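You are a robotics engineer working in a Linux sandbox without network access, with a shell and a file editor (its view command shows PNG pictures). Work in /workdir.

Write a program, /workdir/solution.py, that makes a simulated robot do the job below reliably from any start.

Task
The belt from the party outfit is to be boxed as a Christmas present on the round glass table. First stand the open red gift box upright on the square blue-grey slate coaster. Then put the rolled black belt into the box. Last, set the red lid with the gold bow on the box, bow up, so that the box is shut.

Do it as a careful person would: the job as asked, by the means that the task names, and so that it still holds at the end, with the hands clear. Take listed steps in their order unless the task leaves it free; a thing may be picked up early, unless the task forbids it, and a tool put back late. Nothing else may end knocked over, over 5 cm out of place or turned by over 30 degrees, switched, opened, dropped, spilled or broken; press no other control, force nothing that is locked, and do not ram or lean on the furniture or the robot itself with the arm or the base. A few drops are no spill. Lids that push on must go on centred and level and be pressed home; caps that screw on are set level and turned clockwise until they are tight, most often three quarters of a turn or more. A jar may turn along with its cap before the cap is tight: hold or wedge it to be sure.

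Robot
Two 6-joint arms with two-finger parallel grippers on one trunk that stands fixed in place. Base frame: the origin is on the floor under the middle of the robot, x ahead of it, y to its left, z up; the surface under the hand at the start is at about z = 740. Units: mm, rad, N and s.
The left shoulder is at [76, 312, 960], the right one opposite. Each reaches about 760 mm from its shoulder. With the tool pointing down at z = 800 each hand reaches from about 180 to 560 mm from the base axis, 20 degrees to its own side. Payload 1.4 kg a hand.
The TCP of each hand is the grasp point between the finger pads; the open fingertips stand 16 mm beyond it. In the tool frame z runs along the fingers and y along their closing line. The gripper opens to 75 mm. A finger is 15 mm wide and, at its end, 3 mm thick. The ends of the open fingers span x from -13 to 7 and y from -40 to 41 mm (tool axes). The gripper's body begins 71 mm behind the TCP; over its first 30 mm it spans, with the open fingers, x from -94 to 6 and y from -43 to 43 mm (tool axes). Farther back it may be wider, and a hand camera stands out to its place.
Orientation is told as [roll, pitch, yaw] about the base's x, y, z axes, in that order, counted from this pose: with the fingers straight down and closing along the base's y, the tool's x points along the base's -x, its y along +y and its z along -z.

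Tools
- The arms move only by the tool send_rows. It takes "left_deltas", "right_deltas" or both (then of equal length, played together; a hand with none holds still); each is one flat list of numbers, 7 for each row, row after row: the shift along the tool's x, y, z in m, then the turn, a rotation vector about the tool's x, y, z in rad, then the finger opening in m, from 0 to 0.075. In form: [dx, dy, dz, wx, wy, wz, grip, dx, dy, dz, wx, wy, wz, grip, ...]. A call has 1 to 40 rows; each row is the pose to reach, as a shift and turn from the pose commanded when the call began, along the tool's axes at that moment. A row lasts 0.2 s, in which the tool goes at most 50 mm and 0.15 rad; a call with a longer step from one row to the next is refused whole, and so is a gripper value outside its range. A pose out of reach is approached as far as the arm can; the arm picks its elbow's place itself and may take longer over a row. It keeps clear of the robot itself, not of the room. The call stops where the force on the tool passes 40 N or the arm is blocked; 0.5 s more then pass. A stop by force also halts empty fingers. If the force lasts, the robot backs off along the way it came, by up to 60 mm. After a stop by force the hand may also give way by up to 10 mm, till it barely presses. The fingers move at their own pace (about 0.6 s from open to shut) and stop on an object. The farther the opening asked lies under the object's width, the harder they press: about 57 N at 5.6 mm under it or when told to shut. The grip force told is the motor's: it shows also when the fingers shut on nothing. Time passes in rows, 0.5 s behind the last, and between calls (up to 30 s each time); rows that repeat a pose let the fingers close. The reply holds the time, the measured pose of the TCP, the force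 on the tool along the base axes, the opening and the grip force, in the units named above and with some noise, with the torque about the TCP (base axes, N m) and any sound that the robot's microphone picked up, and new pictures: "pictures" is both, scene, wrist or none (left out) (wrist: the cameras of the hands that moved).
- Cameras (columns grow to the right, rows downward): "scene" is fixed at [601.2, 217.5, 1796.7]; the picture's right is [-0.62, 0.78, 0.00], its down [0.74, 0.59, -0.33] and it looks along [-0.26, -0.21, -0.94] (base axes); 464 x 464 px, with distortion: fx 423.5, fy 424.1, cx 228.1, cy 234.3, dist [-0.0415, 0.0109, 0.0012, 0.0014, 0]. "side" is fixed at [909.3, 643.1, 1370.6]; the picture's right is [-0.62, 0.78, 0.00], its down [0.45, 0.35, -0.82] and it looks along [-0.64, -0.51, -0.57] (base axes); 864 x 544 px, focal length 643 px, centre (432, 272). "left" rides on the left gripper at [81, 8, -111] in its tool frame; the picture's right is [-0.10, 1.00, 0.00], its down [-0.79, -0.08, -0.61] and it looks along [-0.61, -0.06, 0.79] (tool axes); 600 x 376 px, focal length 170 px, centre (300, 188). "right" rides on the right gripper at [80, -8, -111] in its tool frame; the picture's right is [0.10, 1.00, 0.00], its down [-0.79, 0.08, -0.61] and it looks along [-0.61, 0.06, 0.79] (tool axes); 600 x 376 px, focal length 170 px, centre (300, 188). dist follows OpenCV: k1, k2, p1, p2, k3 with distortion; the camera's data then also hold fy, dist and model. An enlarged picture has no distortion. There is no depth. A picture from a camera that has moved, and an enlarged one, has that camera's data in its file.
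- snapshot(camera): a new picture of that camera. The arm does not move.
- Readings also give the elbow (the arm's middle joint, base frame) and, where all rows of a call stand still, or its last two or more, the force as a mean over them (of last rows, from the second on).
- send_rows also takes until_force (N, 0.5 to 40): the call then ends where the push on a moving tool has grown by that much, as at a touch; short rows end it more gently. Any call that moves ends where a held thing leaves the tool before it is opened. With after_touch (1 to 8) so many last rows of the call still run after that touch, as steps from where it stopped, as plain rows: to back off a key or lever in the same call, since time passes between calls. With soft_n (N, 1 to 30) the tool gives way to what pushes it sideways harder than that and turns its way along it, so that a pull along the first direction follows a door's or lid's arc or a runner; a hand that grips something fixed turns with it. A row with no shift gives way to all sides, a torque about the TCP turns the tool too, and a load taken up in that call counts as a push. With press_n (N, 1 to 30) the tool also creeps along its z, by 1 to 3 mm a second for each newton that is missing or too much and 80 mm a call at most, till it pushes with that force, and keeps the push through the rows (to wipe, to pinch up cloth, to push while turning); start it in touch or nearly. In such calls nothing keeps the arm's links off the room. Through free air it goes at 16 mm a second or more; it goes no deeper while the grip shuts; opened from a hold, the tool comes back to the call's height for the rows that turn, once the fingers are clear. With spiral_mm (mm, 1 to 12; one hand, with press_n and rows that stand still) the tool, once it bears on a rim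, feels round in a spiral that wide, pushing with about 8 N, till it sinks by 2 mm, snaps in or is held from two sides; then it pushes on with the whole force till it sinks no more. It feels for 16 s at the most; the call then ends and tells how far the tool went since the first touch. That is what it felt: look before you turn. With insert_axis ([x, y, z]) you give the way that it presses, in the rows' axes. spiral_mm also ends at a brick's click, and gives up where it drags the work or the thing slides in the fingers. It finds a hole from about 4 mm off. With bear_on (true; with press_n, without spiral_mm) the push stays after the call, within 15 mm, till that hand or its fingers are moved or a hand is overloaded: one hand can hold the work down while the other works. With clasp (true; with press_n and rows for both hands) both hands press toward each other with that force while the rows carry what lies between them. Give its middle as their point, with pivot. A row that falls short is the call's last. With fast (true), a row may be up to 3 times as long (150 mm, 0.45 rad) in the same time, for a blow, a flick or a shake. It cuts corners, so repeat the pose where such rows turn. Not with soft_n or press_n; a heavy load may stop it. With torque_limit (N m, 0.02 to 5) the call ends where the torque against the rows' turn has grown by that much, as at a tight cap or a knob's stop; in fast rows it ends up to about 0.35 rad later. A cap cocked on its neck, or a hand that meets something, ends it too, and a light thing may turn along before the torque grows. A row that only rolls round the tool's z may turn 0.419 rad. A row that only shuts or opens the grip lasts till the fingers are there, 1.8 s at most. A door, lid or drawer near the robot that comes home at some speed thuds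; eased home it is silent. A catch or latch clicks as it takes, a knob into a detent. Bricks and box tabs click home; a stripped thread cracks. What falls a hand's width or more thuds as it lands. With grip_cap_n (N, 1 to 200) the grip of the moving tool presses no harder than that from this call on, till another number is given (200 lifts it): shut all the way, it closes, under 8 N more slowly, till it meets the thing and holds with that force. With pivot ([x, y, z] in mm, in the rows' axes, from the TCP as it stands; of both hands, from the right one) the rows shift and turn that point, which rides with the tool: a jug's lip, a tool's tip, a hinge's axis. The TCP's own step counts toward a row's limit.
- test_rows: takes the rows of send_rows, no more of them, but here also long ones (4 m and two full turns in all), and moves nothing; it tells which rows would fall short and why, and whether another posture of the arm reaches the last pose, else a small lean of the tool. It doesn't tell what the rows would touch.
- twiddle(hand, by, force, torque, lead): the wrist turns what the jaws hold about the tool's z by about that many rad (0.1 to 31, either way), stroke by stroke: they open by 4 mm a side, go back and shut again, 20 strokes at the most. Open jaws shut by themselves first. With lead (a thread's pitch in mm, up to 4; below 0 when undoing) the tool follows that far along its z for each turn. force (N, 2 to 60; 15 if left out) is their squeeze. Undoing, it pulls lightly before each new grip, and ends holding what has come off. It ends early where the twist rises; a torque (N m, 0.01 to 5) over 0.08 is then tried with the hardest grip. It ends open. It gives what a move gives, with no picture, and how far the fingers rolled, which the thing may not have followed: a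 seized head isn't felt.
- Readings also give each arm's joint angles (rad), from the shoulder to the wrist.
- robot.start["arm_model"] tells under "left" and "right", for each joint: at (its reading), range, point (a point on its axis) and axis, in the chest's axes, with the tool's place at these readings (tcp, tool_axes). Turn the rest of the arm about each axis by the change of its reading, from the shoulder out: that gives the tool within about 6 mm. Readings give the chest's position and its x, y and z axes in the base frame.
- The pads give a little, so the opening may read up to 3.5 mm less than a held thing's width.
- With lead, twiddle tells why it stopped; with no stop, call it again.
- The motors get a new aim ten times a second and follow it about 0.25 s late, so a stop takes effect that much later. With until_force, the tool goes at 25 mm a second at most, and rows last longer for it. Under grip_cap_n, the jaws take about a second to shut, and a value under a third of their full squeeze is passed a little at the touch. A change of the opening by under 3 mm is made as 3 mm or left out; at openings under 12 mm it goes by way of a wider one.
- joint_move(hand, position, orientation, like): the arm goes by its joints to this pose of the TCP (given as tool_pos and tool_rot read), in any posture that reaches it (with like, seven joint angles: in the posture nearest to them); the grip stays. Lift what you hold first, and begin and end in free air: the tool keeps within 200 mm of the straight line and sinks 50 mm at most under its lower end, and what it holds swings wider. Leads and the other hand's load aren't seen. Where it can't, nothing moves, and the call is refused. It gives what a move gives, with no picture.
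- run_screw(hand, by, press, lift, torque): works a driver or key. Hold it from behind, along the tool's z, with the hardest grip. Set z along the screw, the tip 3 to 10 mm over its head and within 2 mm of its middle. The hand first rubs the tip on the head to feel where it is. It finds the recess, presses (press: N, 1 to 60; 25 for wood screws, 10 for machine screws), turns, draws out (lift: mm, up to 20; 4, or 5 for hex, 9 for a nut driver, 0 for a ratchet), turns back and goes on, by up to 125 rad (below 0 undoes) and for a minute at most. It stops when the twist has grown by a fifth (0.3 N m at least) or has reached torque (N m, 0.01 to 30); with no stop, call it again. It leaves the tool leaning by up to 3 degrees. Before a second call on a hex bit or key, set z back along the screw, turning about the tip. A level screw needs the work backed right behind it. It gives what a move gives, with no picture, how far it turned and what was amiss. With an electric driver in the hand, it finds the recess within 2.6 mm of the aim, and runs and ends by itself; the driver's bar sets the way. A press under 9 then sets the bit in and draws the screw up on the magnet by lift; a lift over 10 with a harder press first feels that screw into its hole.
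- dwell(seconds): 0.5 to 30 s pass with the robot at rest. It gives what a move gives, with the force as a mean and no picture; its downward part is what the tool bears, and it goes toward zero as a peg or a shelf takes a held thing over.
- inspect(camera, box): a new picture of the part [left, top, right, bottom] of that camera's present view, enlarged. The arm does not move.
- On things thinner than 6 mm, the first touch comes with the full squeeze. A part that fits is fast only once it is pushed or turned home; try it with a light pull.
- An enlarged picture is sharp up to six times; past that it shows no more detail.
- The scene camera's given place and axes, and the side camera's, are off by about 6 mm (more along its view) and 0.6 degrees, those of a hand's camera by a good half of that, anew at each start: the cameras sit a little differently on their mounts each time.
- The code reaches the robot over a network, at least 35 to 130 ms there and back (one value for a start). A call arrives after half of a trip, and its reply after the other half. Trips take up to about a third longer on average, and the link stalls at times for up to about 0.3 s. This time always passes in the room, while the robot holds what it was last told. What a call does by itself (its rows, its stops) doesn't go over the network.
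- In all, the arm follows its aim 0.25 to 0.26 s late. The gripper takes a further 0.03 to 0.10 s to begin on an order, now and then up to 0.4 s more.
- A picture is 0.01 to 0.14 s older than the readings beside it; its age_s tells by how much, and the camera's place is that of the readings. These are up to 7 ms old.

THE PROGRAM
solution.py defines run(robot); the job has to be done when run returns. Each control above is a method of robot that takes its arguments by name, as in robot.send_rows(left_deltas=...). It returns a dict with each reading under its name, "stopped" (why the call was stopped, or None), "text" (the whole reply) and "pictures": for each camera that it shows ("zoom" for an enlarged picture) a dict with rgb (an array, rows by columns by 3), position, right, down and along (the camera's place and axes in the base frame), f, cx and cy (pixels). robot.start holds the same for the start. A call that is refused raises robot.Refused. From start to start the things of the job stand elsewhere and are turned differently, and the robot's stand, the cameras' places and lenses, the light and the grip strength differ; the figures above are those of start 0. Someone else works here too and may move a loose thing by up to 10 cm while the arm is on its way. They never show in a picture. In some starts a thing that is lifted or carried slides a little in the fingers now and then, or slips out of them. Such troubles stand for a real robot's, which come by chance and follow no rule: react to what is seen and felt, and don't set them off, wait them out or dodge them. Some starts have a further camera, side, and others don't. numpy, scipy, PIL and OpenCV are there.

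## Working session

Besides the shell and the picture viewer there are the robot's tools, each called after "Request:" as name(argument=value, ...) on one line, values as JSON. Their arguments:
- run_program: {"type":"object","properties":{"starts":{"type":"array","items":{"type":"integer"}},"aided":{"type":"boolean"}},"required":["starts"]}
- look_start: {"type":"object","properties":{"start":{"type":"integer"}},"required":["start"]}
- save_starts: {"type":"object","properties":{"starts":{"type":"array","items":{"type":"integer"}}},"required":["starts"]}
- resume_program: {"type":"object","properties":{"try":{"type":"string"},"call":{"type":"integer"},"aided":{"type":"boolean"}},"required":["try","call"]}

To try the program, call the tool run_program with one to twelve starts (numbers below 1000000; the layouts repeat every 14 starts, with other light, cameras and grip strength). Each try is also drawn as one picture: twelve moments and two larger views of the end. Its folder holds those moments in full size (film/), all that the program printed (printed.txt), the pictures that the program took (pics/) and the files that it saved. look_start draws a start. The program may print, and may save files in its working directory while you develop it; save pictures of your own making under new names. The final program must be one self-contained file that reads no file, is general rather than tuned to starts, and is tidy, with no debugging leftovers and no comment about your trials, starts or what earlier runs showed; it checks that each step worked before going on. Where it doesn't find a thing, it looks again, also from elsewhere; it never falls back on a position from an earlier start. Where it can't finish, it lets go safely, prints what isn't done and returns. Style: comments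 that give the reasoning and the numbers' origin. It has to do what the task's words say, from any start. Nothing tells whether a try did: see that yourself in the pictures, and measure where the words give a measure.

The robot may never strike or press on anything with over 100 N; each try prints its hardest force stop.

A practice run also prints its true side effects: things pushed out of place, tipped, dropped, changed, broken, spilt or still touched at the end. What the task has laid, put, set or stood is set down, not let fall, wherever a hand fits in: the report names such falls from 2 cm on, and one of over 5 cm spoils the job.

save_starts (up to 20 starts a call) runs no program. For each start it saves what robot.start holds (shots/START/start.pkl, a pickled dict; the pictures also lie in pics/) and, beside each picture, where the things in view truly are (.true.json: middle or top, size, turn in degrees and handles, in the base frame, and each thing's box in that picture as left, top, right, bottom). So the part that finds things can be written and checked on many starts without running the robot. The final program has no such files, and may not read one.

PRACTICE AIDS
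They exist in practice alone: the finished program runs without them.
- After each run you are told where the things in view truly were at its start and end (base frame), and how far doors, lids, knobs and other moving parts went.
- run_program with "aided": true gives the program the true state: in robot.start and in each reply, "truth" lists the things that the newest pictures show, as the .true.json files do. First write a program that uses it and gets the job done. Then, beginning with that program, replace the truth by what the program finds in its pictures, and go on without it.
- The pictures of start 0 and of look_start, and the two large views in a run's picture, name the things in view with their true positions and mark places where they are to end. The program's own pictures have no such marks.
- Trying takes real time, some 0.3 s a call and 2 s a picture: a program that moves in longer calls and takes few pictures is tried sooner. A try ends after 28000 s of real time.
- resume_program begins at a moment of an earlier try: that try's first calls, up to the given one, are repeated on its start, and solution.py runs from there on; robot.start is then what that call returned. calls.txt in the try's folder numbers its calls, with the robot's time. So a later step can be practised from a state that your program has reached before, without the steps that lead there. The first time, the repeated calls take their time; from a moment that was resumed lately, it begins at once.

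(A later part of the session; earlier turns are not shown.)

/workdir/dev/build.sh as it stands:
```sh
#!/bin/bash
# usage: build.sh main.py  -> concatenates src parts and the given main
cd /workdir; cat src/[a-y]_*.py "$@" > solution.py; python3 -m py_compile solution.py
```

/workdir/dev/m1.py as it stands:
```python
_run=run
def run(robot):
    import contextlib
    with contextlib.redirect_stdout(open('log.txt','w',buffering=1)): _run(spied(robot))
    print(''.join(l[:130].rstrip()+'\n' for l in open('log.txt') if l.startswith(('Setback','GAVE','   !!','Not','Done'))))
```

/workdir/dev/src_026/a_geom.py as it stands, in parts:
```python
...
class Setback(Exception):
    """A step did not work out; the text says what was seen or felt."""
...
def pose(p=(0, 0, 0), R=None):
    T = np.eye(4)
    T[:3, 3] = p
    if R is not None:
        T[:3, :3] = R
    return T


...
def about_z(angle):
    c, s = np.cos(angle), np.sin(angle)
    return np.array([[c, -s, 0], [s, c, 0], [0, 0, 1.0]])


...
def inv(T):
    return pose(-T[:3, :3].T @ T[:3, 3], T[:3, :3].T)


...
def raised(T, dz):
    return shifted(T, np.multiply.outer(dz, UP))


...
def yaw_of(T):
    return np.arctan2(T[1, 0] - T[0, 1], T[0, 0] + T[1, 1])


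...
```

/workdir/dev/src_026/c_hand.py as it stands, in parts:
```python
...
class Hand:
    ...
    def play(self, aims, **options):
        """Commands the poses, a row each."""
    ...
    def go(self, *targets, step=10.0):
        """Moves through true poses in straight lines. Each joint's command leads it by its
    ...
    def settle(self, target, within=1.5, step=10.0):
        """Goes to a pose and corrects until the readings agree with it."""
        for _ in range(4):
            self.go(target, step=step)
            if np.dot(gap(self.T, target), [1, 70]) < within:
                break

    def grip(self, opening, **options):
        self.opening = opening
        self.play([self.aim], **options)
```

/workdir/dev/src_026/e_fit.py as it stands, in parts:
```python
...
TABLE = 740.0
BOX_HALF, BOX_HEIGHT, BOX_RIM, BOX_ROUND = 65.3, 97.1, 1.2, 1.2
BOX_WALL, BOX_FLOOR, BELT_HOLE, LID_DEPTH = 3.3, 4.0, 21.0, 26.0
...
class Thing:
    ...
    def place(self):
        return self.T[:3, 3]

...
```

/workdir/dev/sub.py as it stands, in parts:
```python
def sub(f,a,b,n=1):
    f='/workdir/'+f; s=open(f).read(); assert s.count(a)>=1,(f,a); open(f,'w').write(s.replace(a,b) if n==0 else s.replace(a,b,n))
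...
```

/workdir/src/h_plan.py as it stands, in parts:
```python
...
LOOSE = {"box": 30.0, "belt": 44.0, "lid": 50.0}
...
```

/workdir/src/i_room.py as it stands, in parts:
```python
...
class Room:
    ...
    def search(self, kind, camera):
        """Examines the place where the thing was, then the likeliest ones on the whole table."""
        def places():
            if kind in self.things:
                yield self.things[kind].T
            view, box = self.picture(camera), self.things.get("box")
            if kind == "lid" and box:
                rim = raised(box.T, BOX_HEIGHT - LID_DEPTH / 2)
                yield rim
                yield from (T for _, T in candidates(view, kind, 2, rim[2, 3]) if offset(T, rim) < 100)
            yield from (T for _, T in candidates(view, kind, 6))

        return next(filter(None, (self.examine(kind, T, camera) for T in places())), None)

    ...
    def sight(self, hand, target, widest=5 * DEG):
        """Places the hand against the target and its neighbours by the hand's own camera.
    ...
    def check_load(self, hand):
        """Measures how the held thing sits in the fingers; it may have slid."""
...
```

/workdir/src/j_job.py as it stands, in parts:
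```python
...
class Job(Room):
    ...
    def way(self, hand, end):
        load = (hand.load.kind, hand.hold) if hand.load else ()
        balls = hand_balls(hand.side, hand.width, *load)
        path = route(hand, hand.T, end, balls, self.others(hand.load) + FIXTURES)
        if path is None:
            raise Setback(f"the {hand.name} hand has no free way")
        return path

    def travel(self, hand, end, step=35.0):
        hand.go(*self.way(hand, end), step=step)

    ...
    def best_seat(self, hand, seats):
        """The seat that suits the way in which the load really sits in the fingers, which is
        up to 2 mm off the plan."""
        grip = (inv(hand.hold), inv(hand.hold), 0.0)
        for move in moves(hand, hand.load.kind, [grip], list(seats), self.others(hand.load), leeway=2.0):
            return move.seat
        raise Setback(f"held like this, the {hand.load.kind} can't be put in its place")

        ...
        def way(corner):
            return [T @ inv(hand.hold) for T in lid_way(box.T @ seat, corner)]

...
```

```bash
cd /workdir; for s in 41 43; do echo == $s; grep -B9 -A12 "!! [0-9]* stopped" runs/029_start$s/log.txt | cut -c1-220; cat runs/029_start$s/printed.txt | tail -5 | cut -c1-200; done; echo; grep -h -B4 -A8 "!! [0-9]* stopped" runs/02[3-8]*/log.txt | cut -c1-200
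```

```text
== 41
 56 choose belt right c1.7 pitch 25 m0.93/1.14 skew 0 seat [470. -50. 740.] y180.0 t0.0
 57 go r err [-2.2  0.3 -0.6] 0.4 F[-1.5  0.4  1.3]
 59 sight r dE [-0.2  1.3  0.3] 0.7 E [ 2.3 10.  -1.3] [ 0.4  0.2 -0.1] | lid:98of133/32of39 bel:181of209/216of251 sp [0.6 0.8 0.3 0.3 0.2 0.3]
 60 go r err [0.4 0.7 0.7] 0.3 F[1.7 0.5 1.8]
 61 go r err [ 0.1  0.1 -0.3] 0.2 F[-0.9 -0.3  2.7]
 62 grip r to 0.0 w35.8 z775.5
 63 check_load d [ 0.6 -0.2  0.7] [-0.3 -0.7  1.4] w35.8 | bel:193of220 [ 418.7 -228.7  740.2] y85.7 t0.9 true [418.0, -224.0, 759.0] y85.0 t1 foot 739.0
 64 go r err [-4.2 -0.8 -7.2] 0.9 F[ 0.9  1.  -3.5]
 65 check_load d [0.1 0.  0.1] [ 0. -0.  0.] w35.8 | bel:187of220 [ 413.9 -229.5  758.4] y85.8 t0.9 true [413.0, -225.0, 776.0] y85.0 t1 foot 756.0
   !! 66 stopped in row 4 (right hand): the held thing left the tool; the commanded pose is now the measured one ["right joints allow a turn about the tool's z of: [0.873, -3.316]", 'stopped in row 4 (right hand): the he
 66 go SETBACK the right arm was stopped (stopped in row 4 (right hand): the held thing left the tool; the commanded pose is now the measured one) | bel:187of220
Setback: the right arm was stopped (stopped in row 4 (right hand): the held thing left the tool; the commanded pose is now the measured one).
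 68 go r err [-0.4 -0.  -3. ] 0.7 F[-1.  -0.9 -2.4]
 69 go r err [-0.3  0.3  4.5] 1.2 F[ 1.8 -1.7  2.1]
 70 examine lid scene [ 577.2 -201.6  741.7] y43.2 t0.3 | 0.93 of 185
 70 find lid [ 577.4 -202.3  740. ] y43.2 t0.0 true [576.0, -214.0, 766.0] y-136.0 t0 foot 740.0
 71 examine box scene [465.3 143.4 744. ] y-42.6 t0.1 | 1.00 of 256
 71 find box [465.4 143.5 744. ] y-42.7 t0.0 true [462.0, 134.0, 793.0] y-132.0 t0 foot 745.0
 72 examine belt scene [ 413.5 -230.2  739.3] y87.6 t0.4 | 0.90 of 272
 72 find belt [ 413.5 -230.1  740. ] y87.7 t0.0 true [411.0, -225.0, 759.0] y90.0 t1 foot 739.0
 72 choose belt right c6.7 pitch 30 m0.69/0.44 skew 0 seat [468.1 130.2 748. ] y96.3 t0.0
 73 go r err [-2.7 -2.1 -2.4] 0.7 F[-2.9 -1.5  2.2]
   !! 66 stopped in row 4 (right hand): the held thing left the tool; the commanded pose is now the measured one ["right joints al
Setback: the right arm was stopped (stopped in row 4 (right hand): the held thing left the tool; the commanded pose is now the mea
Done: the belt is in the shut box, which stands on the coaster.

== 43
111 go r err [0.2 0.2 1.4] 0.2 F[1.6 0.6 1.5]
112 go r err [-1.6 -0.3 -1.7] 0.2 F[1.7 1.4 0.7]
113 go r err [-1.6  0.1 -1.5] 0.4 F[-11.9  -6.4   0. ]
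114 go r err [1.9 0.2 2.4] 0.4 F[2.2 0.4 0.5]
115 go r err [-0.8 -0.7  2. ] 0.2 F[4.3 2.4 0.3]
116 grip r to 0.0 w17.0 z789.8
117 check_load d [-1.8 -0.6 -0.3] [ 0.2  0.  -0.1] w17.0 | lid:145of165 [ 624.3 -101.3  740.1] y155.7 t0.2 true [631.0, -113.0, 766.0] y-24.0 t0 foot 740.0
118 go r err [-0.4 -1.7 -5.8] 0.9 F[11.4  6.2 -2.1]
119 check_load d [-0.   0.1  0. ] [ 0.  0. -0.] w17.0 | lid:144of165 [ 623.3 -103.4  759.2] y155.8 t1.0 true [630.0, -113.0, 785.0] y-24.0 t1 foot 757.0
   !! 120 stopped in row 6 (right hand): the held thing left the tool; the commanded pose is now the measured one ["right joints allow a turn about the tool's z of: [1.571, -2.443]", 'stopped in row 6 (right hand): the h
120 go SETBACK the right arm was stopped (stopped in row 6 (right hand): the held thing left the tool; the commanded pose is now the measured one) | lid:144of165
Setback: the right arm was stopped (stopped in row 6 (right hand): the held thing left the tool; the commanded pose is now the measured one).
122 go r err [-1.2  0.  -7. ] 0.9 F[ 0.1 -1.5 -2.3]
123 go r err [-0.7 -1.4  2.6] 1.2 F[ 3.6 -0.9  1.2]
124 examine lid scene [613.6 -97.8 740.7] y155.9 t0.2 | 0.88 of 181
124 find lid [613.7 -98.  740. ] y155.9 t0.0 true [621.0, -110.0, 766.0] y-24.0 t0 foot 740.0
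125 examine box scene [354.  102.2 742.6] y54.0 t0.5 | 0.98 of 270
125 find box [354.6 101.6 744. ] y54.0 t0.1 true [360.0, 92.0, 793.0] y144.0 t0 foot 744.0
125 choose lid left c1.9 pitch 55 m0.39/0.37 skew 10 seat [354.6 101.5 815.1] y144.0 t0.1
126 go l err [-0.5 -0.4  2.2] 0.4 F[-13.9  10.9   1.6]
128 sight l dE [ -3.1  16.2 -11.2] 2.4 E [ -3.1  16.2 -11.2] [-1.3  1.9 -0. ] | lid:136of170/103of171 sp [3.  3.  0.4 0.2 0.2 1.6]
128 choose lid left c1.9 pitch 55 m0.32/0.40 skew 10 seat [354.6 101.5 815.1] y144.0 t0.1
Setback: the box is not where it was.
   !! 120 stopped in row 6 (right hand): the held thing left the tool; the commanded pose is now the measured one ["right joints a
Setback: the right arm was stopped (stopped in row 6 (right hand): the held thing left the tool; the commanded pose is now the mea
Done: the belt is in the shut box, which stands on the coaster.


 58 grip r to 0.0 w33.5 z776.1
 59 check_load d [-2.  -2.8  0.2] [-0.4 -0.2  0.9] w33.5 | bel:181of198 [ 415.2 -259.5  740.5] y73.4 t0.6 true [414.0, -242.0, 759.0] y72.0 t1 foot 739.0
 60 go r err [-7.4 -0.6 -5.6] 1.8 F[ 0.5 -0.5 -6.6]
 61 check_load d [ 0.3 -0.  -0.1] [ 0.1 -0.2  0.4] w33.5 | bel:188of197 [ 406.8 -259.9  759.3] y73.9 t1.2 true [406.0, -243.0, 776.0] y72.0 t1 foot 756.0
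   !! 62 stopped in row 11 (right hand): the held thing left the tool; the commanded pose is now the measured one ["right joints allow a turn about the tool's z of: [2.443, -1.745]", 'stopped in row 1
 62 go SETBACK the right arm was stopped (stopped in row 11 (right hand): the held thing left the tool; the commanded pose is now the measured one) | bel:188of197
Setback: the right arm was stopped (stopped in row 11 (right hand): the held thing left the tool; the commanded pose is now the measured one).
 64 go r err [-0.7 -0.3 -2.7] 0.4 F[-0.1 -0.5 -2.3]
 65 go r err [-0.6  0.   0.7] 0.2 F[ 0.9 -0.3 -2.5]
 66 examine lid scene [642.7 -89.2 742.6] y110.1 t0.3 | lid:123of190
 66 find lid [643.  -90.1 740. ] y109.9 t0.0 true [641.0, -91.0, 766.0] y110.0 t0 foot 740.0
 67 examine box scene [303.2 -18.3 740.5] y-40.9 t0.3 | box:304of304
 67 find box [303.7 -17.7 743.9] y-40.9 t0.0 true [301.0, -16.0, 793.0] y49.0 t0 foot 745.0
--
140 grip r to 0.0 w16.8 z787.1
141 check_load d [0.7 0.4 1. ] [-0.2 -0.3  1. ] w16.8 | lid:113of139 [654.9   0.1 740. ] y8.1 t0.3 true [654.0, -3.0, 766.0] y-171.0 t0 foot 740.0
142 go r err [-1.6 -0.8 -8.5] 0.6 F[ 4.1  3.1 -3. ]
143 check_load d [ 0.2 -0.3  0. ] [-0.  -0.  -0.1] w16.8 | lid:110of140 [653.1  -1.3 756.5] y7.9 t0.9 true [653.0, -5.0, 781.0] y-171.0 t1 foot 754.0
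   !! 144 stopped in row 11 (right hand): the held thing left the tool; the commanded pose is now the measured one ["right joints allow a turn about the tool's z of: [1.92, -2.094]", 'stopped in row 1
144 go SETBACK the right arm was stopped (stopped in row 11 (right hand): the held thing left the tool; the commanded pose is now the measured one) | lid:110of140
Setback: the right arm was stopped (stopped in row 11 (right hand): the held thing left the tool; the commanded pose is now the measured one).
146 go r err [-1.4 -1.1 -8.9] 0.8 F[-3.7 -3.5 -3.6]
147 go r err [-1.5  0.5  0.8] 0.6 F[ 2.7 -1.6  2.2]
148 examine lid scene no [602.5  74.2 740. ] y20.9 t0.0 | lid:52of190
150 examine lid scene [609.9  45.1 747.6] y15.2 t0.3 | lid:135of190
150 find lid [610.9  47.9 740. ] y15.1 t0.0 true [609.0, 45.0, 766.0] y-164.0 t0 foot 740.0
151 examine box scene [387.7 247.6 743.5] y-31.1 t0.1 | box:299of304
--
 74 go l err [ -3.7   3.1 -10. ] 1.3 F[  6.7 -11.7   0. ]
 75 go l err [-4.   2.3 -7.6] 1.3 F[-0.7  1.4 -3.4]
 76 go l err [-2.5  1.1 -4.4] 0.9 F[-0.3  0.3 -2.9]
 77 check_load d [ -0.5  -2.7 -12.6] [-0.2  0.   2.2] w29.1 | bel:222of231 [ 436.5 -102.8  748.1] y-121.8 t1.3 true [421.0, -121.0, 765.0] y-121.0 t2 foot 745.0
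   !! 78 stopped in row 10 (left hand): the held thing left the tool; the commanded pose is now the measured one ["left joints allow a turn about the tool's z of: [2.793, -1.396]", 'stopped in row 10 
 78 go SETBACK the left arm was stopped (stopped in row 10 (left hand): the held thing left the tool; the commanded pose is now the measured one) | bel:222of231
Setback: the left arm was stopped (stopped in row 10 (left hand): the held thing left the tool; the commanded pose is now the measured one).
 80 go l err [ 0.9  0.9 -0.3] 0.1 F[ 2.2 -2.6  1.3]
 81 go l err [ 0.2  2.5 -1.3] 0.3 F[3.4 1.2 2.5]
 82 examine lid scene [658.5  -0.2 743.2] y7.7 t0.1 | lid:129of190
 82 find lid [658.9  -0.8 740. ] y7.7 t0.0 true [654.0, -1.0, 766.0] y-172.0 t0 foot 740.0
 83 examine box scene [389.1 241.7 742. ] y58.5 t0.5 | box:298of304
 83 find box [389.2 241.3 744. ] y58.5 t0.1 true [384.0, 242.0, 793.0] y-31.0 t0 foot 745.0
--
111 check_load d [ 0.1 -0.1  0. ] [-0.1 -0.1 -0.1] w34.9 | bel:201of225 [ 469.  -154.2  763.9] y-116.3 t1.0 true [466.0, -170.0, 782.0] y-116.0 t1 foot 761.0
112 go r err [-5.1 -3.3 -6.7] 1.7 F[ 3.4  0.9 -2.9]
113 check_load d [ 0.2 -0.1  0.1] [ 0.  -0.1 -0.1] w34.9 | bel:200of225 box:0of19 [ 433.9 -144.   758.3] y-90.4 t1.7 true [440.0, -163.0, 776.0] y-90.0 t2 foot 755.0
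114 go r err [-4.4 -1.8 -3.6] 1.0 F[-2.5  0.5  0.3]
   !! 115 stopped in row 19 (right hand): the force on the tool changed by as much as was asked; the commanded pose now lies on the row's line, as far along as the tool got ["right joints allow a turn
117 grip r to 44.0 w44.7 z776.5
118 go r err [-1.1 -0.7 -3.5] 0.3 F[ 0.5 -0.3 -1.6]
119 track True belt [ 438.3 -141.7  740.7] y-88.3 t0.5 true [443.0, -160.0, 759.0] y-89.0 t1 foot 739.0 | bel:185of208 box:70of178
120 go r err [-0.4 -0.3  0.2] 0.2 F[-0.5 -0.5 -2.7]
121 go r err [-0.8  2.1  0.6] 0.2 F[ 0.6  1.2 -1.7]
122 examine lid scene [693.8 -27.3 742.2] y40.9 t0.2 | 0.95 of 177
122 find lid [694.1 -27.2 740.1] y40.9 t0.0 true [701.0, -30.0, 766.0] y-139.0 t0 foot 740.0
123 examine box scene [453.9  53.  741.5] y41.5 t0.3 | 1.00 of 266
--
 91 check_load d [-0. -0.  0.] [-0.   0.1  0.1] w34.6 | bel:212of225 box:1of21 [ 395.3 -141.9  759.6] y-51.2 t1.2 true [413.0, -154.0, 778.0] y-51.0 t2 foot 757.0
 92 go r err [-4.4 -4.2 -5.4] 1.4 F[-2.9 -2.9 -1.8]
 93 check_load d [ 0.   0.1 -0. ] [ 0.1 -0.1  0. ] w34.6 | bel:195of225 box:0of14 [434.8 -74.7 759.5] y-89.7 t1.4 true [443.0, -93.0, 778.0] y-89.0 t2 foot 756.0
 94 go r err [-3.3 -2.3 -3.6] 1.2 F[ 0.5 -0.9  1.1]
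   !! 95 stopped in row 19 (right hand): the force on the tool changed by as much as was asked; the commanded pose now lies on the row's line, as far along as the tool got ["right joints allow a turn 
 97 grip r to 44.0 w44.5 z777.3
 98 go r err [-1.6 -1.  -3.7] 0.6 F[-0.6 -0.9 -2.6]
 99 track True belt [440.4 -70.8 741.3] y-89.9 t1.2 true [447.0, -89.0, 759.0] y-89.0 t1 foot 739.0 | bel:180of206 box:24of183
100 go r err [-0.2 -0.  -0.4] 0.2 F[-0.3 -0.5 -2.2]
101 go r err [0.1 0.7 2. ] 0.9 F[-0.2  3.5 -1.6]
102 examine lid scene [719.3 -46.1 743.8] y31.7 t0.1 | 0.95 of 177
102 find lid [719.5 -45.8 740.1] y31.7 t0.0 true [727.0, -45.0, 766.0] y-148.0 t0 foot 740.0
103 examine box scene [409.4 126.9 744.5] y50.4 t0.1 | 0.96 of 277
```

```bash
cd /workdir && cat > dev/t3.py <<'E'

# forced mishap: the fingers open once, somewhere on the carry
_travel=Job.travel; DONE3=[]
def _slippy(s,hand,end,step=35.0):
    rng=np.random.default_rng(int(s.robot.start['pictures']['scene']['rgb'].astype(np.int64).sum()))
    plan={k:rng.uniform(0.25,1.0) for k in KINDS}
    if not hand.load or hand.load.kind in DONE3 or hand.load.kind not in plan: return _travel(s,hand,end,step)
    k=hand.load.kind; DONE3.append(k)
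    path=s.way(hand,end); n=max(2,int(round(plan[k]*len(path))))
    hand.go(*path[:n],step=step)
    print('   !! FORCE slip',k,f'{plan[k]:.2f}',np.round(hand.load.place),'box',np.round(s.things['box'].place))
    load=hand.load; hand.load=None; hand.grip(LOOSE[k]); hand.play([hand.aim]*4); hand.load=load; hand.width=0.0 if False else hand.width
    hand.go(raised(hand.T,40 if k!='belt' else 15)); hand.load=None; hand.grip(0.0); hand.load=load
    raise Setback('forced slip')
Job.travel=_slippy
KINDS=('box','belt','lid')
ROUNDS=10
E
dev/build.sh dev/spy.py dev/t3.py dev/m1.py
```

```text
(no output)
```

Request:
run_program(starts=[48,49,50,51,52,53,54,55,56,57], aided=true)

```text
start 48: the program ran to its end; ended at 270 s after 338 calls; force stops 0; side effects: none; picture: runs/030_start48/film.png
truly, at the start (base frame, mm): gift box middle [479.0, 196.0, 788.0], turned 126.0 degrees; slate coaster middle [354.0, -11.0, 742.0], turned 106.0 degrees; rolled belt middle [294.0, -220.0, 759.0], turned -7.0 degrees; gift box top [479.0, 196.0, 744.0], turned 126.0 degrees; gift box lid middle [567.0, -147.0, 766.0], turned -173.0 degrees
truly, at the end (base frame, mm): gift box middle [358.0, -18.0, 793.0], turned 45.0 degrees; slate coaster middle [354.0, -11.0, 742.0], turned 106.0 degrees; rolled belt middle [371.0, -41.0, 806.0], turned -13.0 degrees; gift box top [358.0, -18.0, 748.0], turned 45.0 degrees; gift box lid middle [567.0, -147.0, 766.0], turned -173.0 degrees
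   !! FORCE slip box 0.62 [415.  59. 772.] box [415.  59. 772.]
   !! moved 35 box [414.0, 57.0, 817.0] [415.0, 67.0, 792.0] yaw 75.0 77.0 tilt 3 [[432.0, 119.0, 859.0], [189.0, -439.0, 992.0]]
Setback: forced slip.
   !! moved 44 box [415.0, 67.0, 792.0] [501.0, 91.0, 789.0] yaw 77.0 73.0 tilt 0 [[193.0, 448.0, 990.0], [189.0, -439.0, 992.0]]
Setback: the box is not where it was.
   !! FORCE slip belt 0.86 [341. -36. 859.] box [357.  -7. 744.]
   !! moved 105 belt [356.0, -45.0, 876.0] [371.0, -41.0, 806.0] yaw -8.0 -13.0 tilt 90 [[188.0, 446.0, 990.0], [355.0, -58.0, 894
Setback: forced slip.
Setback: the belt is not to be seen.
Setback: the belt is not to be seen.
Setback: the belt is not to be seen.
Setback: the belt is not to be seen.
Setback: the belt is not to be seen.
Setback: the belt is not to be seen.
Not done: putting the belt into the box; shutting the box with the lid.

start 49: the program ran to its end; ended at 255 s after 341 calls; force stops 0; side effects: none; picture: runs/030_start49/film.png
truly, at the start (base frame, mm): gift box middle [531.0, 282.0, 788.0], turned -20.0 degrees; slate coaster middle [354.0, 168.0, 742.0], turned -102.0 degrees; rolled belt middle [421.0, -210.0, 759.0], turned -172.0 degrees; gift box top [531.0, 282.0, 744.0], turned -20.0 degrees; gift box lid middle [624.0, 31.0, 766.0], turned -180.0 degrees
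truly, at the end (base frame, mm): gift box middle [355.0, 164.0, 793.0], turned -35.0 degrees; rolled belt middle [385.0, 165.0, 810.0], turned 46.0 degrees; gift box top [355.0, 164.0, 748.0], turned -35.0 degrees; gift box lid middle [624.0, 31.0, 766.0], turned -180.0 degrees
   !! FORCE slip box 0.75 [390. 190. 776.] box [390. 190. 776.]
   !! moved 34 box [391.0, 185.0, 825.0] [390.0, 190.0, 793.0] yaw -30.0 -31.0 tilt 0 [[423.0, 245.0, 863.0], [188.0, -439.0, 991.
Setback: forced slip.
   !! moved 82 belt [421.0, -210.0, 759.0] [444.0, -191.0, 759.0] yaw -172.0 -170.0 tilt 1 [[183.0, 449.0, 988.0], [192.0, -456.0,
Setback: the belt is not where it was.
   !! FORCE slip belt 0.86 [379. 143. 870.] box [353. 173. 744.]
   !! moved 109 belt [384.0, 117.0, 882.0] [385.0, 165.0, 810.0] yaw -89.0 46.0 tilt 90 [[183.0, 449.0, 988.0], [393.0, 120.0, 906
Setback: forced slip.
Setback: the belt is not to be seen.
Setback: the belt is not to be seen.
Setback: the belt is not to be seen.
Setback: the belt is not to be seen.
Setback: the belt is not to be seen.
Setback: the belt is not to be seen.
Not done: putting the belt into the box; shutting the box with the lid.

start 50: the program ran to its end; ended at 279 s after 217 calls; force stops 0; side effects: none; picture: runs/030_start50/film.png
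truly, at the start (base frame, mm): gift box middle [682.0, 201.0, 788.0], turned -56.0 degrees; slate coaster middle [383.0, 243.0, 742.0], turned 55.0 degrees; rolled belt middle [427.0, -121.0, 759.0], turned -125.0 degrees; gift box top [682.0, 201.0, 744.0], turned -56.0 degrees; gift box lid middle [654.0, -1.0, 766.0], turned -172.0 degrees
truly, at the end (base frame, mm): gift box middle [383.0, 241.0, 793.0], turned -31.0 degrees; slate coaster middle [383.0, 243.0, 742.0], turned 55.0 degrees; rolled belt middle [388.0, 245.0, 767.0], turned 8.0 degrees; gift box top [383.0, 241.0, 748.0], turned -31.0 degrees; gift box lid middle [384.0, 241.0, 841.0], turned 149.0 degrees
   !! FORCE slip box 0.80 [411. 236. 769.] box [411. 236. 769.]
   !! moved 38 box [410.0, 233.0, 818.0] [410.0, 232.0, 793.0] yaw -34.0 -34.0 tilt 0 [[357.0, 270.0, 854.0], [190.0, -439.0, 992.
Setback: forced slip.
   !! FORCE slip belt 0.35 [453.  40. 793.] box [385. 244. 744.]
   !! moved 96 belt [453.0, 18.0, 812.0] [431.0, 21.0, 759.0] yaw -78.0 -68.0 tilt 1 [[438.0, 19.0, 829.0], [190.0, -439.0, 992.0]
Setback: forced slip.
   !! FORCE slip lid 0.37 [580.  99. 800.] box [385. 244. 744.]
   !! moved 166 lid [580.0, 91.0, 823.0] [579.0, 92.0, 766.0] yaw -154.0 -154.0 tilt 0 [[199.0, 442.0, 989.0], [575.0, 93.0, 848.0
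Setback: forced slip.
Done: the belt is in the shut box, which stands on the coaster.

start 51: the program ran to its end; ended at 252 s after 260 calls; force stops 0; side effects: gift box lid was dropped, not set down; picture: runs/030_start51/film.png
truly, at the start (base frame, mm): gift box middle [533.0, 193.0, 788.0], turned 0.0 degrees; slate coaster middle [325.0, 185.0, 742.0], turned 168.0 degrees; rolled belt middle [330.0, -200.0, 759.0], turned 152.0 degrees; gift box top [533.0, 193.0, 744.0], turned 0.0 degrees; gift box lid middle [578.0, -28.0, 766.0], turned -52.0 degrees
truly, at the end (base frame, mm): gift box middle [323.0, 183.0, 793.0], turned -30.0 degrees; rolled belt middle [327.0, 169.0, 767.0], turned -88.0 degrees; gift box top [323.0, 183.0, 748.0], turned -30.0 degrees; gift box lid middle [531.0, 172.0, 767.0], turned -82.0 degrees
   !! FORCE slip box 0.43 [425. 193. 770.] box [425. 193. 770.]
   !! moved 35 box [415.0, 187.0, 817.0] [420.0, 189.0, 791.0] yaw -16.0 -16.0 tilt 2 [[444.0, 253.0, 858.0], [191.0, -440.0, 991.
Setback: forced slip.
   !! FORCE slip belt 0.96 [328. 200. 867.] box [334. 191. 744.]
   !! moved 98 belt [335.0, 172.0, 888.0] [327.0, 169.0, 767.0] yaw -75.0 -88.0 tilt 1 [[347.0, 180.0, 906.0], [199.0, -434.0, 984
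   !! 98 None ["left joints allow a turn about the tool's z of: [3.665, -0.524]", 'heard: thud']
Setback: forced slip.
   !! FORCE slip lid 0.83 [370. 164. 881.] box [332. 190. 744.]
   !! moved 124 lid [359.0, 156.0, 905.0] [481.0, 169.0, 802.0] yaw -109.0 -85.0 tilt 121 [[365.0, 166.0, 927.0], [199.0, -434.0,
   !! moved 125 lid [481.0, 169.0, 802.0] [531.0, 172.0, 767.0] yaw -85.0 -82.0 tilt 160 [[365.0, 167.0, 927.0], [199.0, -434.0, 9
Setback: forced slip.
Setback: no hand can take the lid.
Setback: no hand can take the lid.
Setback: no hand can take the lid.
Setback: no hand can take the lid.
Setback: no hand can take the lid.
Setback: no hand can take the lid.
Not done: shutting the box with the lid.

start 52: the program ran to its end; ended at 330 s after 241 calls; force stops 0; side effects: none; picture: runs/030_start52/film.png
truly, at the start (base frame, mm): gift box middle [612.0, 170.0, 788.0], turned 56.0 degrees; slate coaster middle [416.0, 126.0, 742.0], turned 0.0 degrees; rolled belt middle [378.0, -206.0, 759.0], turned -47.0 degrees; gift box top [612.0, 170.0, 744.0], turned 56.0 degrees; gift box lid middle [727.0, -45.0, 766.0], turned -148.0 degrees
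truly, at the end (base frame, mm): gift box middle [415.0, 129.0, 793.0], turned 51.0 degrees; slate coaster middle [416.0, 126.0, 742.0], turned 0.0 degrees; rolled belt middle [408.0, 129.0, 767.0], turned -175.0 degrees; gift box top [415.0, 129.0, 748.0], turned 51.0 degrees; gift box lid middle [416.0, 129.0, 841.0], turned 142.0 degrees
   !! FORCE slip box 0.40 [510. 137. 777.] box [510. 137. 777.]
   !! moved 38 box [503.0, 138.0, 824.0] [508.0, 140.0, 792.0] yaw 53.0 54.0 tilt 2 [[474.0, 84.0, 864.0], [190.0, -440.0, 990.0]]
Setback: forced slip.
   !! FORCE slip belt 0.41 [426. -71. 798.] box [424. 126. 744.]
   !! moved 98 belt [425.0, -89.0, 816.0] [406.0, -104.0, 759.0] yaw -64.0 -79.0 tilt 1 [[205.0, 424.0, 995.0], [449.0, -86.0, 833
Setback: forced slip.
   !! 121 stopped in row 15 (left hand): the held thing left the tool; the commanded pose is now the measured one ["left joints al
Setback: the left arm was stopped (stopped in row 15 (left hand): the held thing left the tool; the commanded pose is now the meas
   !! FORCE slip lid 0.48 [588.  69. 862.] box [425. 127. 744.]
   !! moved 189 lid [579.0, 71.0, 890.0] [578.0, 69.0, 766.0] yaw -144.0 -144.0 tilt 0 [[204.0, 428.0, 990.0], [578.0, 63.0, 915.0
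Setback: forced slip.
Done: the belt is in the shut box, which stands on the coaster.

start 53: the program ran to its end; ended at 261 s after 347 calls; force stops 0; side effects: none; picture: runs/030_start53/film.png
truly, at the start (base frame, mm): gift box middle [548.0, 157.0, 788.0], turned -104.0 degrees; slate coaster middle [359.0, 209.0, 742.0], turned 102.0 degrees; rolled belt middle [379.0, -110.0, 759.0], turned -152.0 degrees; gift box top [548.0, 157.0, 744.0], turned -104.0 degrees; gift box lid middle [564.0, -37.0, 766.0], turned 174.0 degrees
truly, at the end (base frame, mm): gift box middle [355.0, 213.0, 793.0], turned 146.0 degrees; slate coaster middle [359.0, 209.0, 742.0], turned 102.0 degrees; rolled belt middle [340.0, 233.0, 810.0], turned -163.0 degrees; gift box top [355.0, 213.0, 748.0], turned 146.0 degrees; gift box lid middle [564.0, -37.0, 766.0], turned 174.0 degrees
   !! FORCE slip box 0.64 [425. 196. 780.] box [425. 196. 780.]
   !! moved 48 box [418.0, 197.0, 829.0] [420.0, 200.0, 793.0] yaw -116.0 -116.0 tilt 3 [[451.0, 253.0, 863.0], [190.0, -441.0, 99
Setback: forced slip.
Setback: the box is not where it was.
   !! FORCE slip belt 0.79 [385. 171. 868.] box [364. 207. 744.]
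   !! moved 115 belt [376.0, 151.0, 886.0] [340.0, 233.0, 810.0] yaw -94.0 -163.0 tilt 112 [[363.0, 157.0, 904.0], [190.0, -440.0,
Setback: forced slip.
Setback: the belt is not to be seen.
Setback: the belt is not to be seen.
Setback: the belt is not to be seen.
Setback: the belt is not to be seen.
Setback: the belt is not to be seen.
Setback: the belt is not to be seen.
Not done: putting the belt into the box; shutting the box with the lid.

start 54: the program ran to its end; ended at 308 s after 218 calls; force stops 0; side effects: none; picture: runs/030_start54/film.png
truly, at the start (base frame, mm): gift box middle [695.0, 159.0, 788.0], turned -29.0 degrees; slate coaster middle [386.0, 128.0, 742.0], turned -21.0 degrees; rolled belt middle [321.0, -220.0, 759.0], turned 89.0 degrees; gift box top [695.0, 159.0, 744.0], turned -29.0 degrees; gift box lid middle [525.0, -152.0, 766.0], turned -86.0 degrees
truly, at the end (base frame, mm): gift box middle [385.0, 130.0, 793.0], turned -37.0 degrees; slate coaster middle [386.0, 128.0, 742.0], turned -21.0 degrees; rolled belt middle [377.0, 131.0, 767.0], turned -173.0 degrees; gift box top [385.0, 130.0, 748.0], turned -37.0 degrees; gift box lid middle [385.0, 131.0, 841.0], turned -127.0 degrees
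   !! FORCE slip box 0.74 [417. 121. 778.] box [417. 121. 778.]
   !! moved 35 box [421.0, 124.0, 826.0] [420.0, 124.0, 793.0] yaw -36.0 -36.0 tilt 0 [[380.0, 69.0, 865.0], [190.0, -439.0, 992.0
Setback: forced slip.
   !! FORCE slip belt 0.39 [ 376. -130.  794.] box [383. 128. 744.]
   !! moved 93 belt [377.0, -116.0, 813.0] [370.0, -109.0, 759.0] yaw 91.0 95.0 tilt 1 [[186.0, 433.0, 989.0], [354.0, -117.0, 829
Setback: forced slip.
   !! FORCE slip lid 0.99 [382. 117. 879.] box [382. 126. 744.]
   !! moved 162 lid [386.0, 112.0, 902.0] [386.0, 105.0, 864.0] yaw -127.0 -128.0 tilt 18 [[184.0, 435.0, 988.0], [382.0, 106.0, 9
Setback: forced slip.
Done: the belt is in the shut box, which stands on the coaster.

start 55: the program ran to its end; ended at 262 s after 367 calls; force stops 0; side effects: none; picture: runs/030_start55/film.png
truly, at the start (base frame, mm): gift box middle [675.0, 183.0, 788.0], turned -84.0 degrees; slate coaster middle [461.0, 133.0, 742.0], turned 21.0 degrees; rolled belt middle [417.0, -225.0, 759.0], turned 85.0 degrees; gift box top [675.0, 183.0, 744.0], turned -84.0 degrees; gift box lid middle [576.0, -214.0, 766.0], turned -137.0 degrees
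truly, at the end (base frame, mm): gift box middle [460.0, 133.0, 793.0], turned -134.0 degrees; rolled belt middle [460.0, 95.0, 859.0], turned 90.0 degrees; gift box top [460.0, 133.0, 748.0], turned -134.0 degrees; gift box lid middle [576.0, -214.0, 766.0], turned -137.0 degrees
   !! FORCE slip box 0.74 [502. 129. 780.] box [502. 129. 780.]
   !! moved 38 box [493.0, 136.0, 829.0] [493.0, 136.0, 793.0] yaw -127.0 -127.0 tilt 0 [[540.0, 180.0, 868.0], [189.0, -439.0, 99
Setback: forced slip.
   !! FORCE slip belt 0.89 [477.  74. 863.] box [470. 125. 744.]
Setback: forced slip.
Setback: the belt is not to be seen.
Setback: the belt is not to be seen.
Setback: the belt is not to be seen.
Setback: the belt is not to be seen.
Setback: the belt is not to be seen.
Setback: the belt is not to be seen.
Setback: the belt is not to be seen.
Not done: putting the belt into the box; shutting the box with the lid.

start 56: the program ran to its end; ended at 315 s after 227 calls; force stops 0; side effects: gift box lid was dropped, not set down; picture: runs/030_start56/film.png
truly, at the start (base frame, mm): gift box middle [577.0, 167.0, 788.0], turned -95.0 degrees; slate coaster middle [418.0, 142.0, 742.0], turned -42.0 degrees; rolled belt middle [326.0, -241.0, 759.0], turned -99.0 degrees; gift box top [577.0, 167.0, 744.0], turned -95.0 degrees; gift box lid middle [517.0, -132.0, 766.0], turned 68.0 degrees
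truly, at the end (base frame, mm): gift box middle [415.0, 139.0, 793.0], turned -129.0 degrees; slate coaster middle [418.0, 142.0, 742.0], turned -42.0 degrees; rolled belt middle [417.0, 134.0, 767.0], turned -91.0 degrees; gift box top [415.0, 139.0, 748.0], turned -129.0 degrees; gift box lid middle [598.0, -35.0, 766.0], turned 57.0 degrees
   !! FORCE slip box 0.31 [524. 154. 776.] box [524. 154. 776.]
   !! moved 38 box [528.0, 158.0, 824.0] [531.0, 159.0, 791.0] yaw -105.0 -106.0 tilt 3 [[541.0, 215.0, 863.0], [189.0, -440.0, 99
Setback: forced slip.
   !! FORCE slip belt 0.28 [ 371. -165.  790.] box [413. 136. 744.]
   !! moved 99 belt [371.0, -180.0, 810.0] [344.0, -169.0, 759.0] yaw -96.0 -132.0 tilt 1 [[185.0, 434.0, 990.0], [383.0, -188.0,
Setback: forced slip.
   !! FORCE slip lid 0.66 [460.  44. 862.] box [413. 135. 744.]
   !! moved 166 lid [464.0, 45.0, 885.0] [584.0, -25.0, 768.0] yaw 57.0 57.0 tilt 171 [[182.0, 436.0, 990.0], [460.0, 35.0, 912.0]
Setback: forced slip.
Setback: the lid is not where it was.
Setback: the lid is not where it was.
Setback: the lid is not in the fingers.
Setback: the lid is not where it was.
Setback: the lid is not in the fingers.
Not done: shutting the box with the lid.

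start 57: the program ran to its end; ended at 330 s after 299 calls; force stops 0; side effects: none; picture: runs/030_start57/film.png
truly, at the start (base frame, mm): gift box middle [549.0, 232.0, 788.0], turned 158.0 degrees; slate coaster middle [361.0, 90.0, 742.0], turned 49.0 degrees; rolled belt middle [428.0, -119.0, 759.0], turned 116.0 degrees; gift box top [549.0, 232.0, 744.0], turned 158.0 degrees; gift box lid middle [631.0, -112.0, 766.0], turned -24.0 degrees
truly, at the end (base frame, mm): gift box middle [359.0, 90.0, 793.0], turned 143.0 degrees; rolled belt middle [541.0, -53.0, 759.0], turned 20.0 degrees; gift box top [359.0, 90.0, 748.0], turned 143.0 degrees; gift box lid middle [646.0, -117.0, 766.0], turned -26.0 degrees
   !! FORCE slip box 0.30 [460. 155. 777.] box [460. 155. 777.]
   !! moved 38 box [462.0, 151.0, 825.0] [464.0, 157.0, 791.0] yaw 151.0 151.0 tilt 2 [[493.0, 209.0, 865.0], [192.0, -441.0, 990.
Setback: forced slip.
   !! FORCE slip belt 0.75 [387.  32. 861.] box [358.  93. 744.]
   !! moved 98 belt [427.0, 15.0, 826.0] [541.0, -53.0, 759.0] yaw 73.0 20.0 tilt 179 [[191.0, 437.0, 990.0], [366.0, 42.0, 910.0]
Setback: forced slip.
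Setback: the belt is not where it was.
Setback: the belt is not where it was.
Setback: the belt is not where it was.
Setback: the belt is not where it was.
Setback: the belt is not where it was.
Setback: the belt is not where it was.
Setback: the belt is not where it was.
Not done: putting the belt into the box; shutting the box with the lid.
```

```bash
cd /workdir && cat > /tmp/q.py <<'E'
import pickle,glob,numpy as np
for f in sorted(glob.glob('runs/0[12]*/replies.pkl')+glob.glob('runs/03*/replies.pkl')):
    R=[]; fh=open(f,'rb')
    try:
        while True: R.append(pickle.load(fh))
    except Exception: pass
    for i,(k,kw,r) in enumerate(R):
        if r.get('stopped') and 'left the tool' in r['stopped']:
            h='left' if 'left_deltas' in kw else 'right'; n=len(kw[h+'_deltas'])//7
            rows=np.reshape(kw[h+'_deltas'],(-1,7)); row=int(r['stopped'].split('row ')[1].split()[0])
            L=np.r_[0,np.cumsum(np.linalg.norm(np.diff(np.vstack([[0,0,0],rows[:,:3]]),axis=0),axis=1))]*1000
            print(f.split('/')[1],h,f'row {row} of {n}, path {L[row]:.0f} of {L[-1]:.0f} mm', 'z',R[i-1][2].get(h+'_tool_pos',[0,0,0])[2],r[h+'_tool_pos'][2])
E
python3 /tmp/q.py; ls -d runs/02[3-9]* runs/030* | wc -l
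```

```text
023_start3 right row 11 of 28, path 119 of 342 mm z 0 831.8
023_start8 right row 11 of 31, path 118 of 402 mm z 0 826.6
025_start22 left row 10 of 36, path 89 of 464 mm z 0 836.9
029_start41 right row 4 of 40, path 16 of 191 mm z 0 808.4
029_start43 right row 6 of 39, path 32 of 380 mm z 0 823.8
030_start52 left row 15 of 26, path 202 of 327 mm z 0 923.5
55
```

```bash
cd /workdir && python3 - <<'E'
import cv2,numpy as np,glob
ims=[]
for s in (48,49,53,55,57,51,56):
    f=sorted(glob.glob(f'runs/030_start{s}/pics/*_scene.png'))[-1]
    import json
    im=cv2.imread(f); ims.append(cv2.putText(cv2.resize(im[170:420,110:400],None,fx=1.4,fy=1.4,interpolation=cv2.INTER_CUBIC),str(s),(5,25),0,0.8,(0,255,0),2))
ims.append(0*ims[0])
cv2.imwrite('view/z.png',np.vstack([np.hstack(ims[:4]),np.hstack(ims[4:])]))
E
```

```text
(no output)
```

View /workdir/view/z.png

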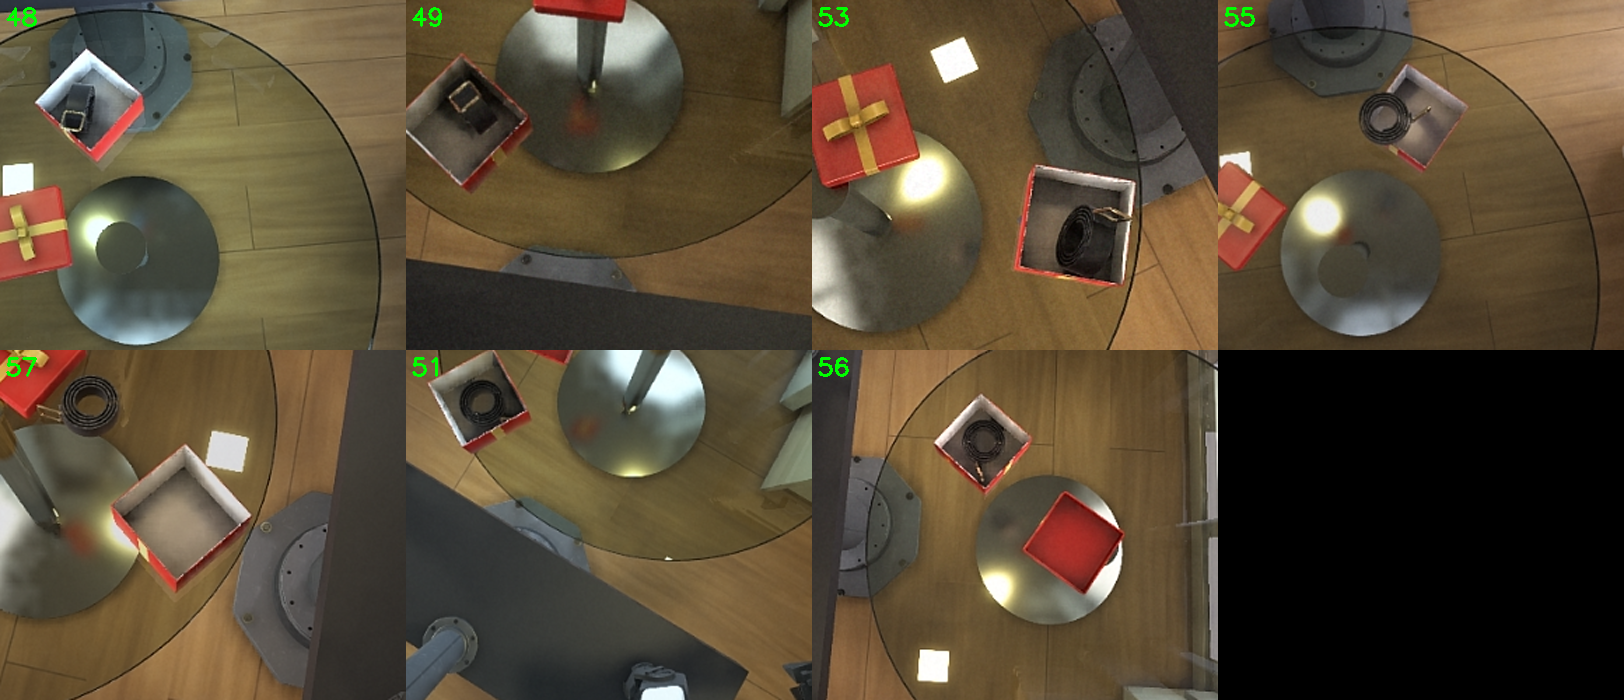

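```bash
cd /workdir && python3 - <<'E'
exec(open('dev/sub.py').read())
sub('src/i_room.py','''        """Examines the place where the thing was, then the likeliest ones on the whole table."""''','''        """Examines the place where the thing was, then the likeliest ones on the box's rim, where
        it may have been left, and on the whole table."""''')
sub('src/i_room.py','''            if kind == "lid" and box:
                rim = raised(box.T, BOX_HEIGHT - LID_DEPTH / 2)
                yield rim
''','''            if box and kind in self.things and kind in ("lid", "belt"):
                rim = raised(box.T, BOX_HEIGHT - (LID_DEPTH / 2 if kind == "lid" else 0))
                yield rim
''')
E
sed -i "s/^KINDS=.*/KINDS=('belt',)/" dev/t3.py; dev/build.sh dev/spy.py dev/t3.py dev/m1.py; grep -n "FORCE slip" runs/030_start55/log.txt; sed -n '/FORCE slip belt/,+8p' runs/030_start55/log.txt | cut -c1-150; cat runs/030_start55/calls.txt | sed -n 95,108p | cut -c1-100
```

```text
47:   !! FORCE slip box 0.74 [502. 129. 780.] box [502. 129. 780.]
113:   !! FORCE slip belt 0.89 [477.  74. 863.] box [470. 125. 744.]
   !! FORCE slip belt 0.89 [477.  74. 863.] box [470. 125. 744.]
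 96 grip r to 44.0 w44.2 z896.1
 98 go r err [ 1.3  0.1 -1.8] 0.4 F[-8.8 -9.4 -3.7]
 99 grip r to 0.0 w0.0 z913.2
Setback: forced slip.
100 go r err [-0.1  0.  -0.1] 0.0 F[-1.9 -1.7 -0.5]
101 go r err [ 0.9 -0.2  0.3] 0.4 F[ 3.3 -1.3  2.5]
102 examine lid scene [ 588.3 -219.1  742.1] y43.9 t0.2 | 0.93 of 182
102 find lid [ 588.2 -219.7  740.1] y43.8 t0.0 true [576.0, -214.0, 766.0] y-137.0 t0 foot 740.0
95 110.1 s send_rows
96 111.7 s send_rows
97 113.1 s send_rows
98 114.3 s send_rows
99 115.5 s send_rows
100 116.2 s send_rows
101 121.6 s send_rows
102 121.7 s inspect
103 121.9 s inspect
104 122.0 s inspect
105 122.3 s snapshot
106 122.4 s inspect
107 122.6 s inspect
108 122.7 s inspect
```

Request:
run_program(starts=[55], aided=true)

```text
start 55: the program ran to its end; ended at 253 s after 197 calls; force stops 0; side effects: none; picture: runs/031_start55/film.png
truly, at the start (base frame, mm): gift box middle [675.0, 183.0, 788.0], turned -84.0 degrees; slate coaster middle [461.0, 133.0, 742.0], turned 21.0 degrees; rolled belt middle [417.0, -225.0, 759.0], turned 85.0 degrees; gift box top [675.0, 183.0, 744.0], turned -84.0 degrees; gift box lid middle [576.0, -214.0, 766.0], turned -137.0 degrees
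truly, at the end (base frame, mm): gift box middle [463.0, 134.0, 793.0], turned -135.0 degrees; slate coaster middle [461.0, 133.0, 742.0], turned 21.0 degrees; rolled belt middle [464.0, 136.0, 767.0], turned 2.0 degrees; gift box top [463.0, 134.0, 748.0], turned -135.0 degrees; gift box lid middle [464.0, 134.0, 841.0], turned -135.0 degrees
   !! moved 53 belt [417.0, -225.0, 759.0] [459.0, -268.0, 759.0] yaw 85.0 94.0 tilt 1 [[197.0, 434.0, 989.0], [190.0, -439.0, 990
Setback: the belt is not where it was.
   !! FORCE slip belt 0.74 [ 488. -114.  767.] box [468. 125. 744.]
   !! moved 82 belt [490.0, -100.0, 783.0] [489.0, -92.0, 759.0] yaw 47.0 51.0 tilt 1 [[197.0, 434.0, 989.0], [478.0, -89.0, 805.0
Setback: forced slip.
   !! 149 stopped in row 9 (right hand): the held thing left the tool; the commanded pose is now the measured one ["right joints a
Setback: the right arm was stopped (stopped in row 9 (right hand): the held thing left the tool; the commanded pose is now the mea
Done: the belt is in the shut box, which stands on the coaster.
```

```bash
cd /workdir && cat > dev/t4.py <<'E'

# forced mishap: the first time, the belt is left on a corner of the rim
_low=Job.lower_into_box; DONE4=[]
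def _onrim(s,hand,seats):
    if DONE4: return _low(s,hand,seats)
    DONE4.append(1); print('   !! FORCE rim')
    seat=s.best_seat(hand,seats)@pose([-42,0,0])
    s.travel(hand,raised(seat,112)@inv(hand.hold),20.0); s.check_load(hand); s.sight(hand,s.things['box'])
    hand.settle(raised(seat,104)@inv(hand.hold)); hand.go(raised(seat,92)@inv(hand.hold),step=4.0)
    belt=hand.load; hand.load=None; hand.grip(44.0); hand.go(raised(hand.T,35)); belt.T=pose([*belt.place[:2],TABLE],about_z(yaw_of(belt.T)))
Job.lower_into_box=_onrim
ROUNDS=8
E
dev/build.sh dev/spy.py dev/t4.py dev/m1.py
```

```text
(no output)
```

Request:
run_program(starts=[58,60], aided=true)

```text
start 58: the program ran to its end; ended at 189 s after 136 calls; force stops 0; side effects: none; picture: runs/032_start58/film.png
truly, at the start (base frame, mm): gift box middle [580.0, 236.0, 788.0], turned 127.0 degrees; slate coaster middle [463.0, 52.0, 742.0], turned 61.0 degrees; rolled belt middle [467.0, -235.0, 759.0], turned -113.0 degrees; gift box top [580.0, 236.0, 744.0], turned 127.0 degrees; gift box lid middle [701.0, -30.0, 766.0], turned -139.0 degrees
truly, at the end (base frame, mm): gift box middle [462.0, 53.0, 793.0], turned 130.0 degrees; slate coaster middle [463.0, 52.0, 742.0], turned 61.0 degrees; rolled belt middle [460.0, 89.0, 859.0], turned -96.0 degrees; gift box top [462.0, 53.0, 748.0], turned 130.0 degrees; gift box lid middle [701.0, -30.0, 766.0], turned -139.0 degrees
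   !! moved 54 belt [467.0, -235.0, 759.0] [494.0, -277.0, 759.0] yaw -113.0 -116.0 tilt 1 [[187.0, 447.0, 988.0], [191.0, -441.0,
Setback: the belt is not where it was.
   !! FORCE rim
Setback: the belt is not where it was.
Setback: the belt is not where it was.
Setback: the belt is not where it was.
Setback: the belt is not where it was.
Setback: the belt is not where it was.
Not done: putting the belt into the box; shutting the box with the lid.

start 60: the program ran to its end; ended at 237 s after 185 calls; force stops 0; side effects: none; picture: runs/032_start60/film.png
truly, at the start (base frame, mm): gift box middle [500.0, 133.0, 788.0], turned -152.0 degrees; slate coaster middle [339.0, 179.0, 742.0], turned 36.0 degrees; rolled belt middle [319.0, -250.0, 759.0], turned -101.0 degrees; gift box top [500.0, 133.0, 744.0], turned -152.0 degrees; gift box lid middle [554.0, -98.0, 766.0], turned 101.0 degrees
truly, at the end (base frame, mm): gift box middle [340.0, 184.0, 793.0], turned -119.0 degrees; slate coaster middle [339.0, 179.0, 742.0], turned 36.0 degrees; rolled belt middle [339.0, 179.0, 767.0], turned -75.0 degrees; gift box top [340.0, 184.0, 748.0], turned -119.0 degrees; gift box lid middle [341.0, 185.0, 841.0], turned 61.0 degrees
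   !! moved 19 box [500.0, 133.0, 788.0] [466.0, 74.0, 789.0] yaw -152.0 -152.0 tilt 0 [[191.0, 442.0, 992.0], [190.0, -440.0, 990
Setback: the box is not where it was.
   !! FORCE rim
Done: the belt is in the shut box, which stands on the coaster.
```

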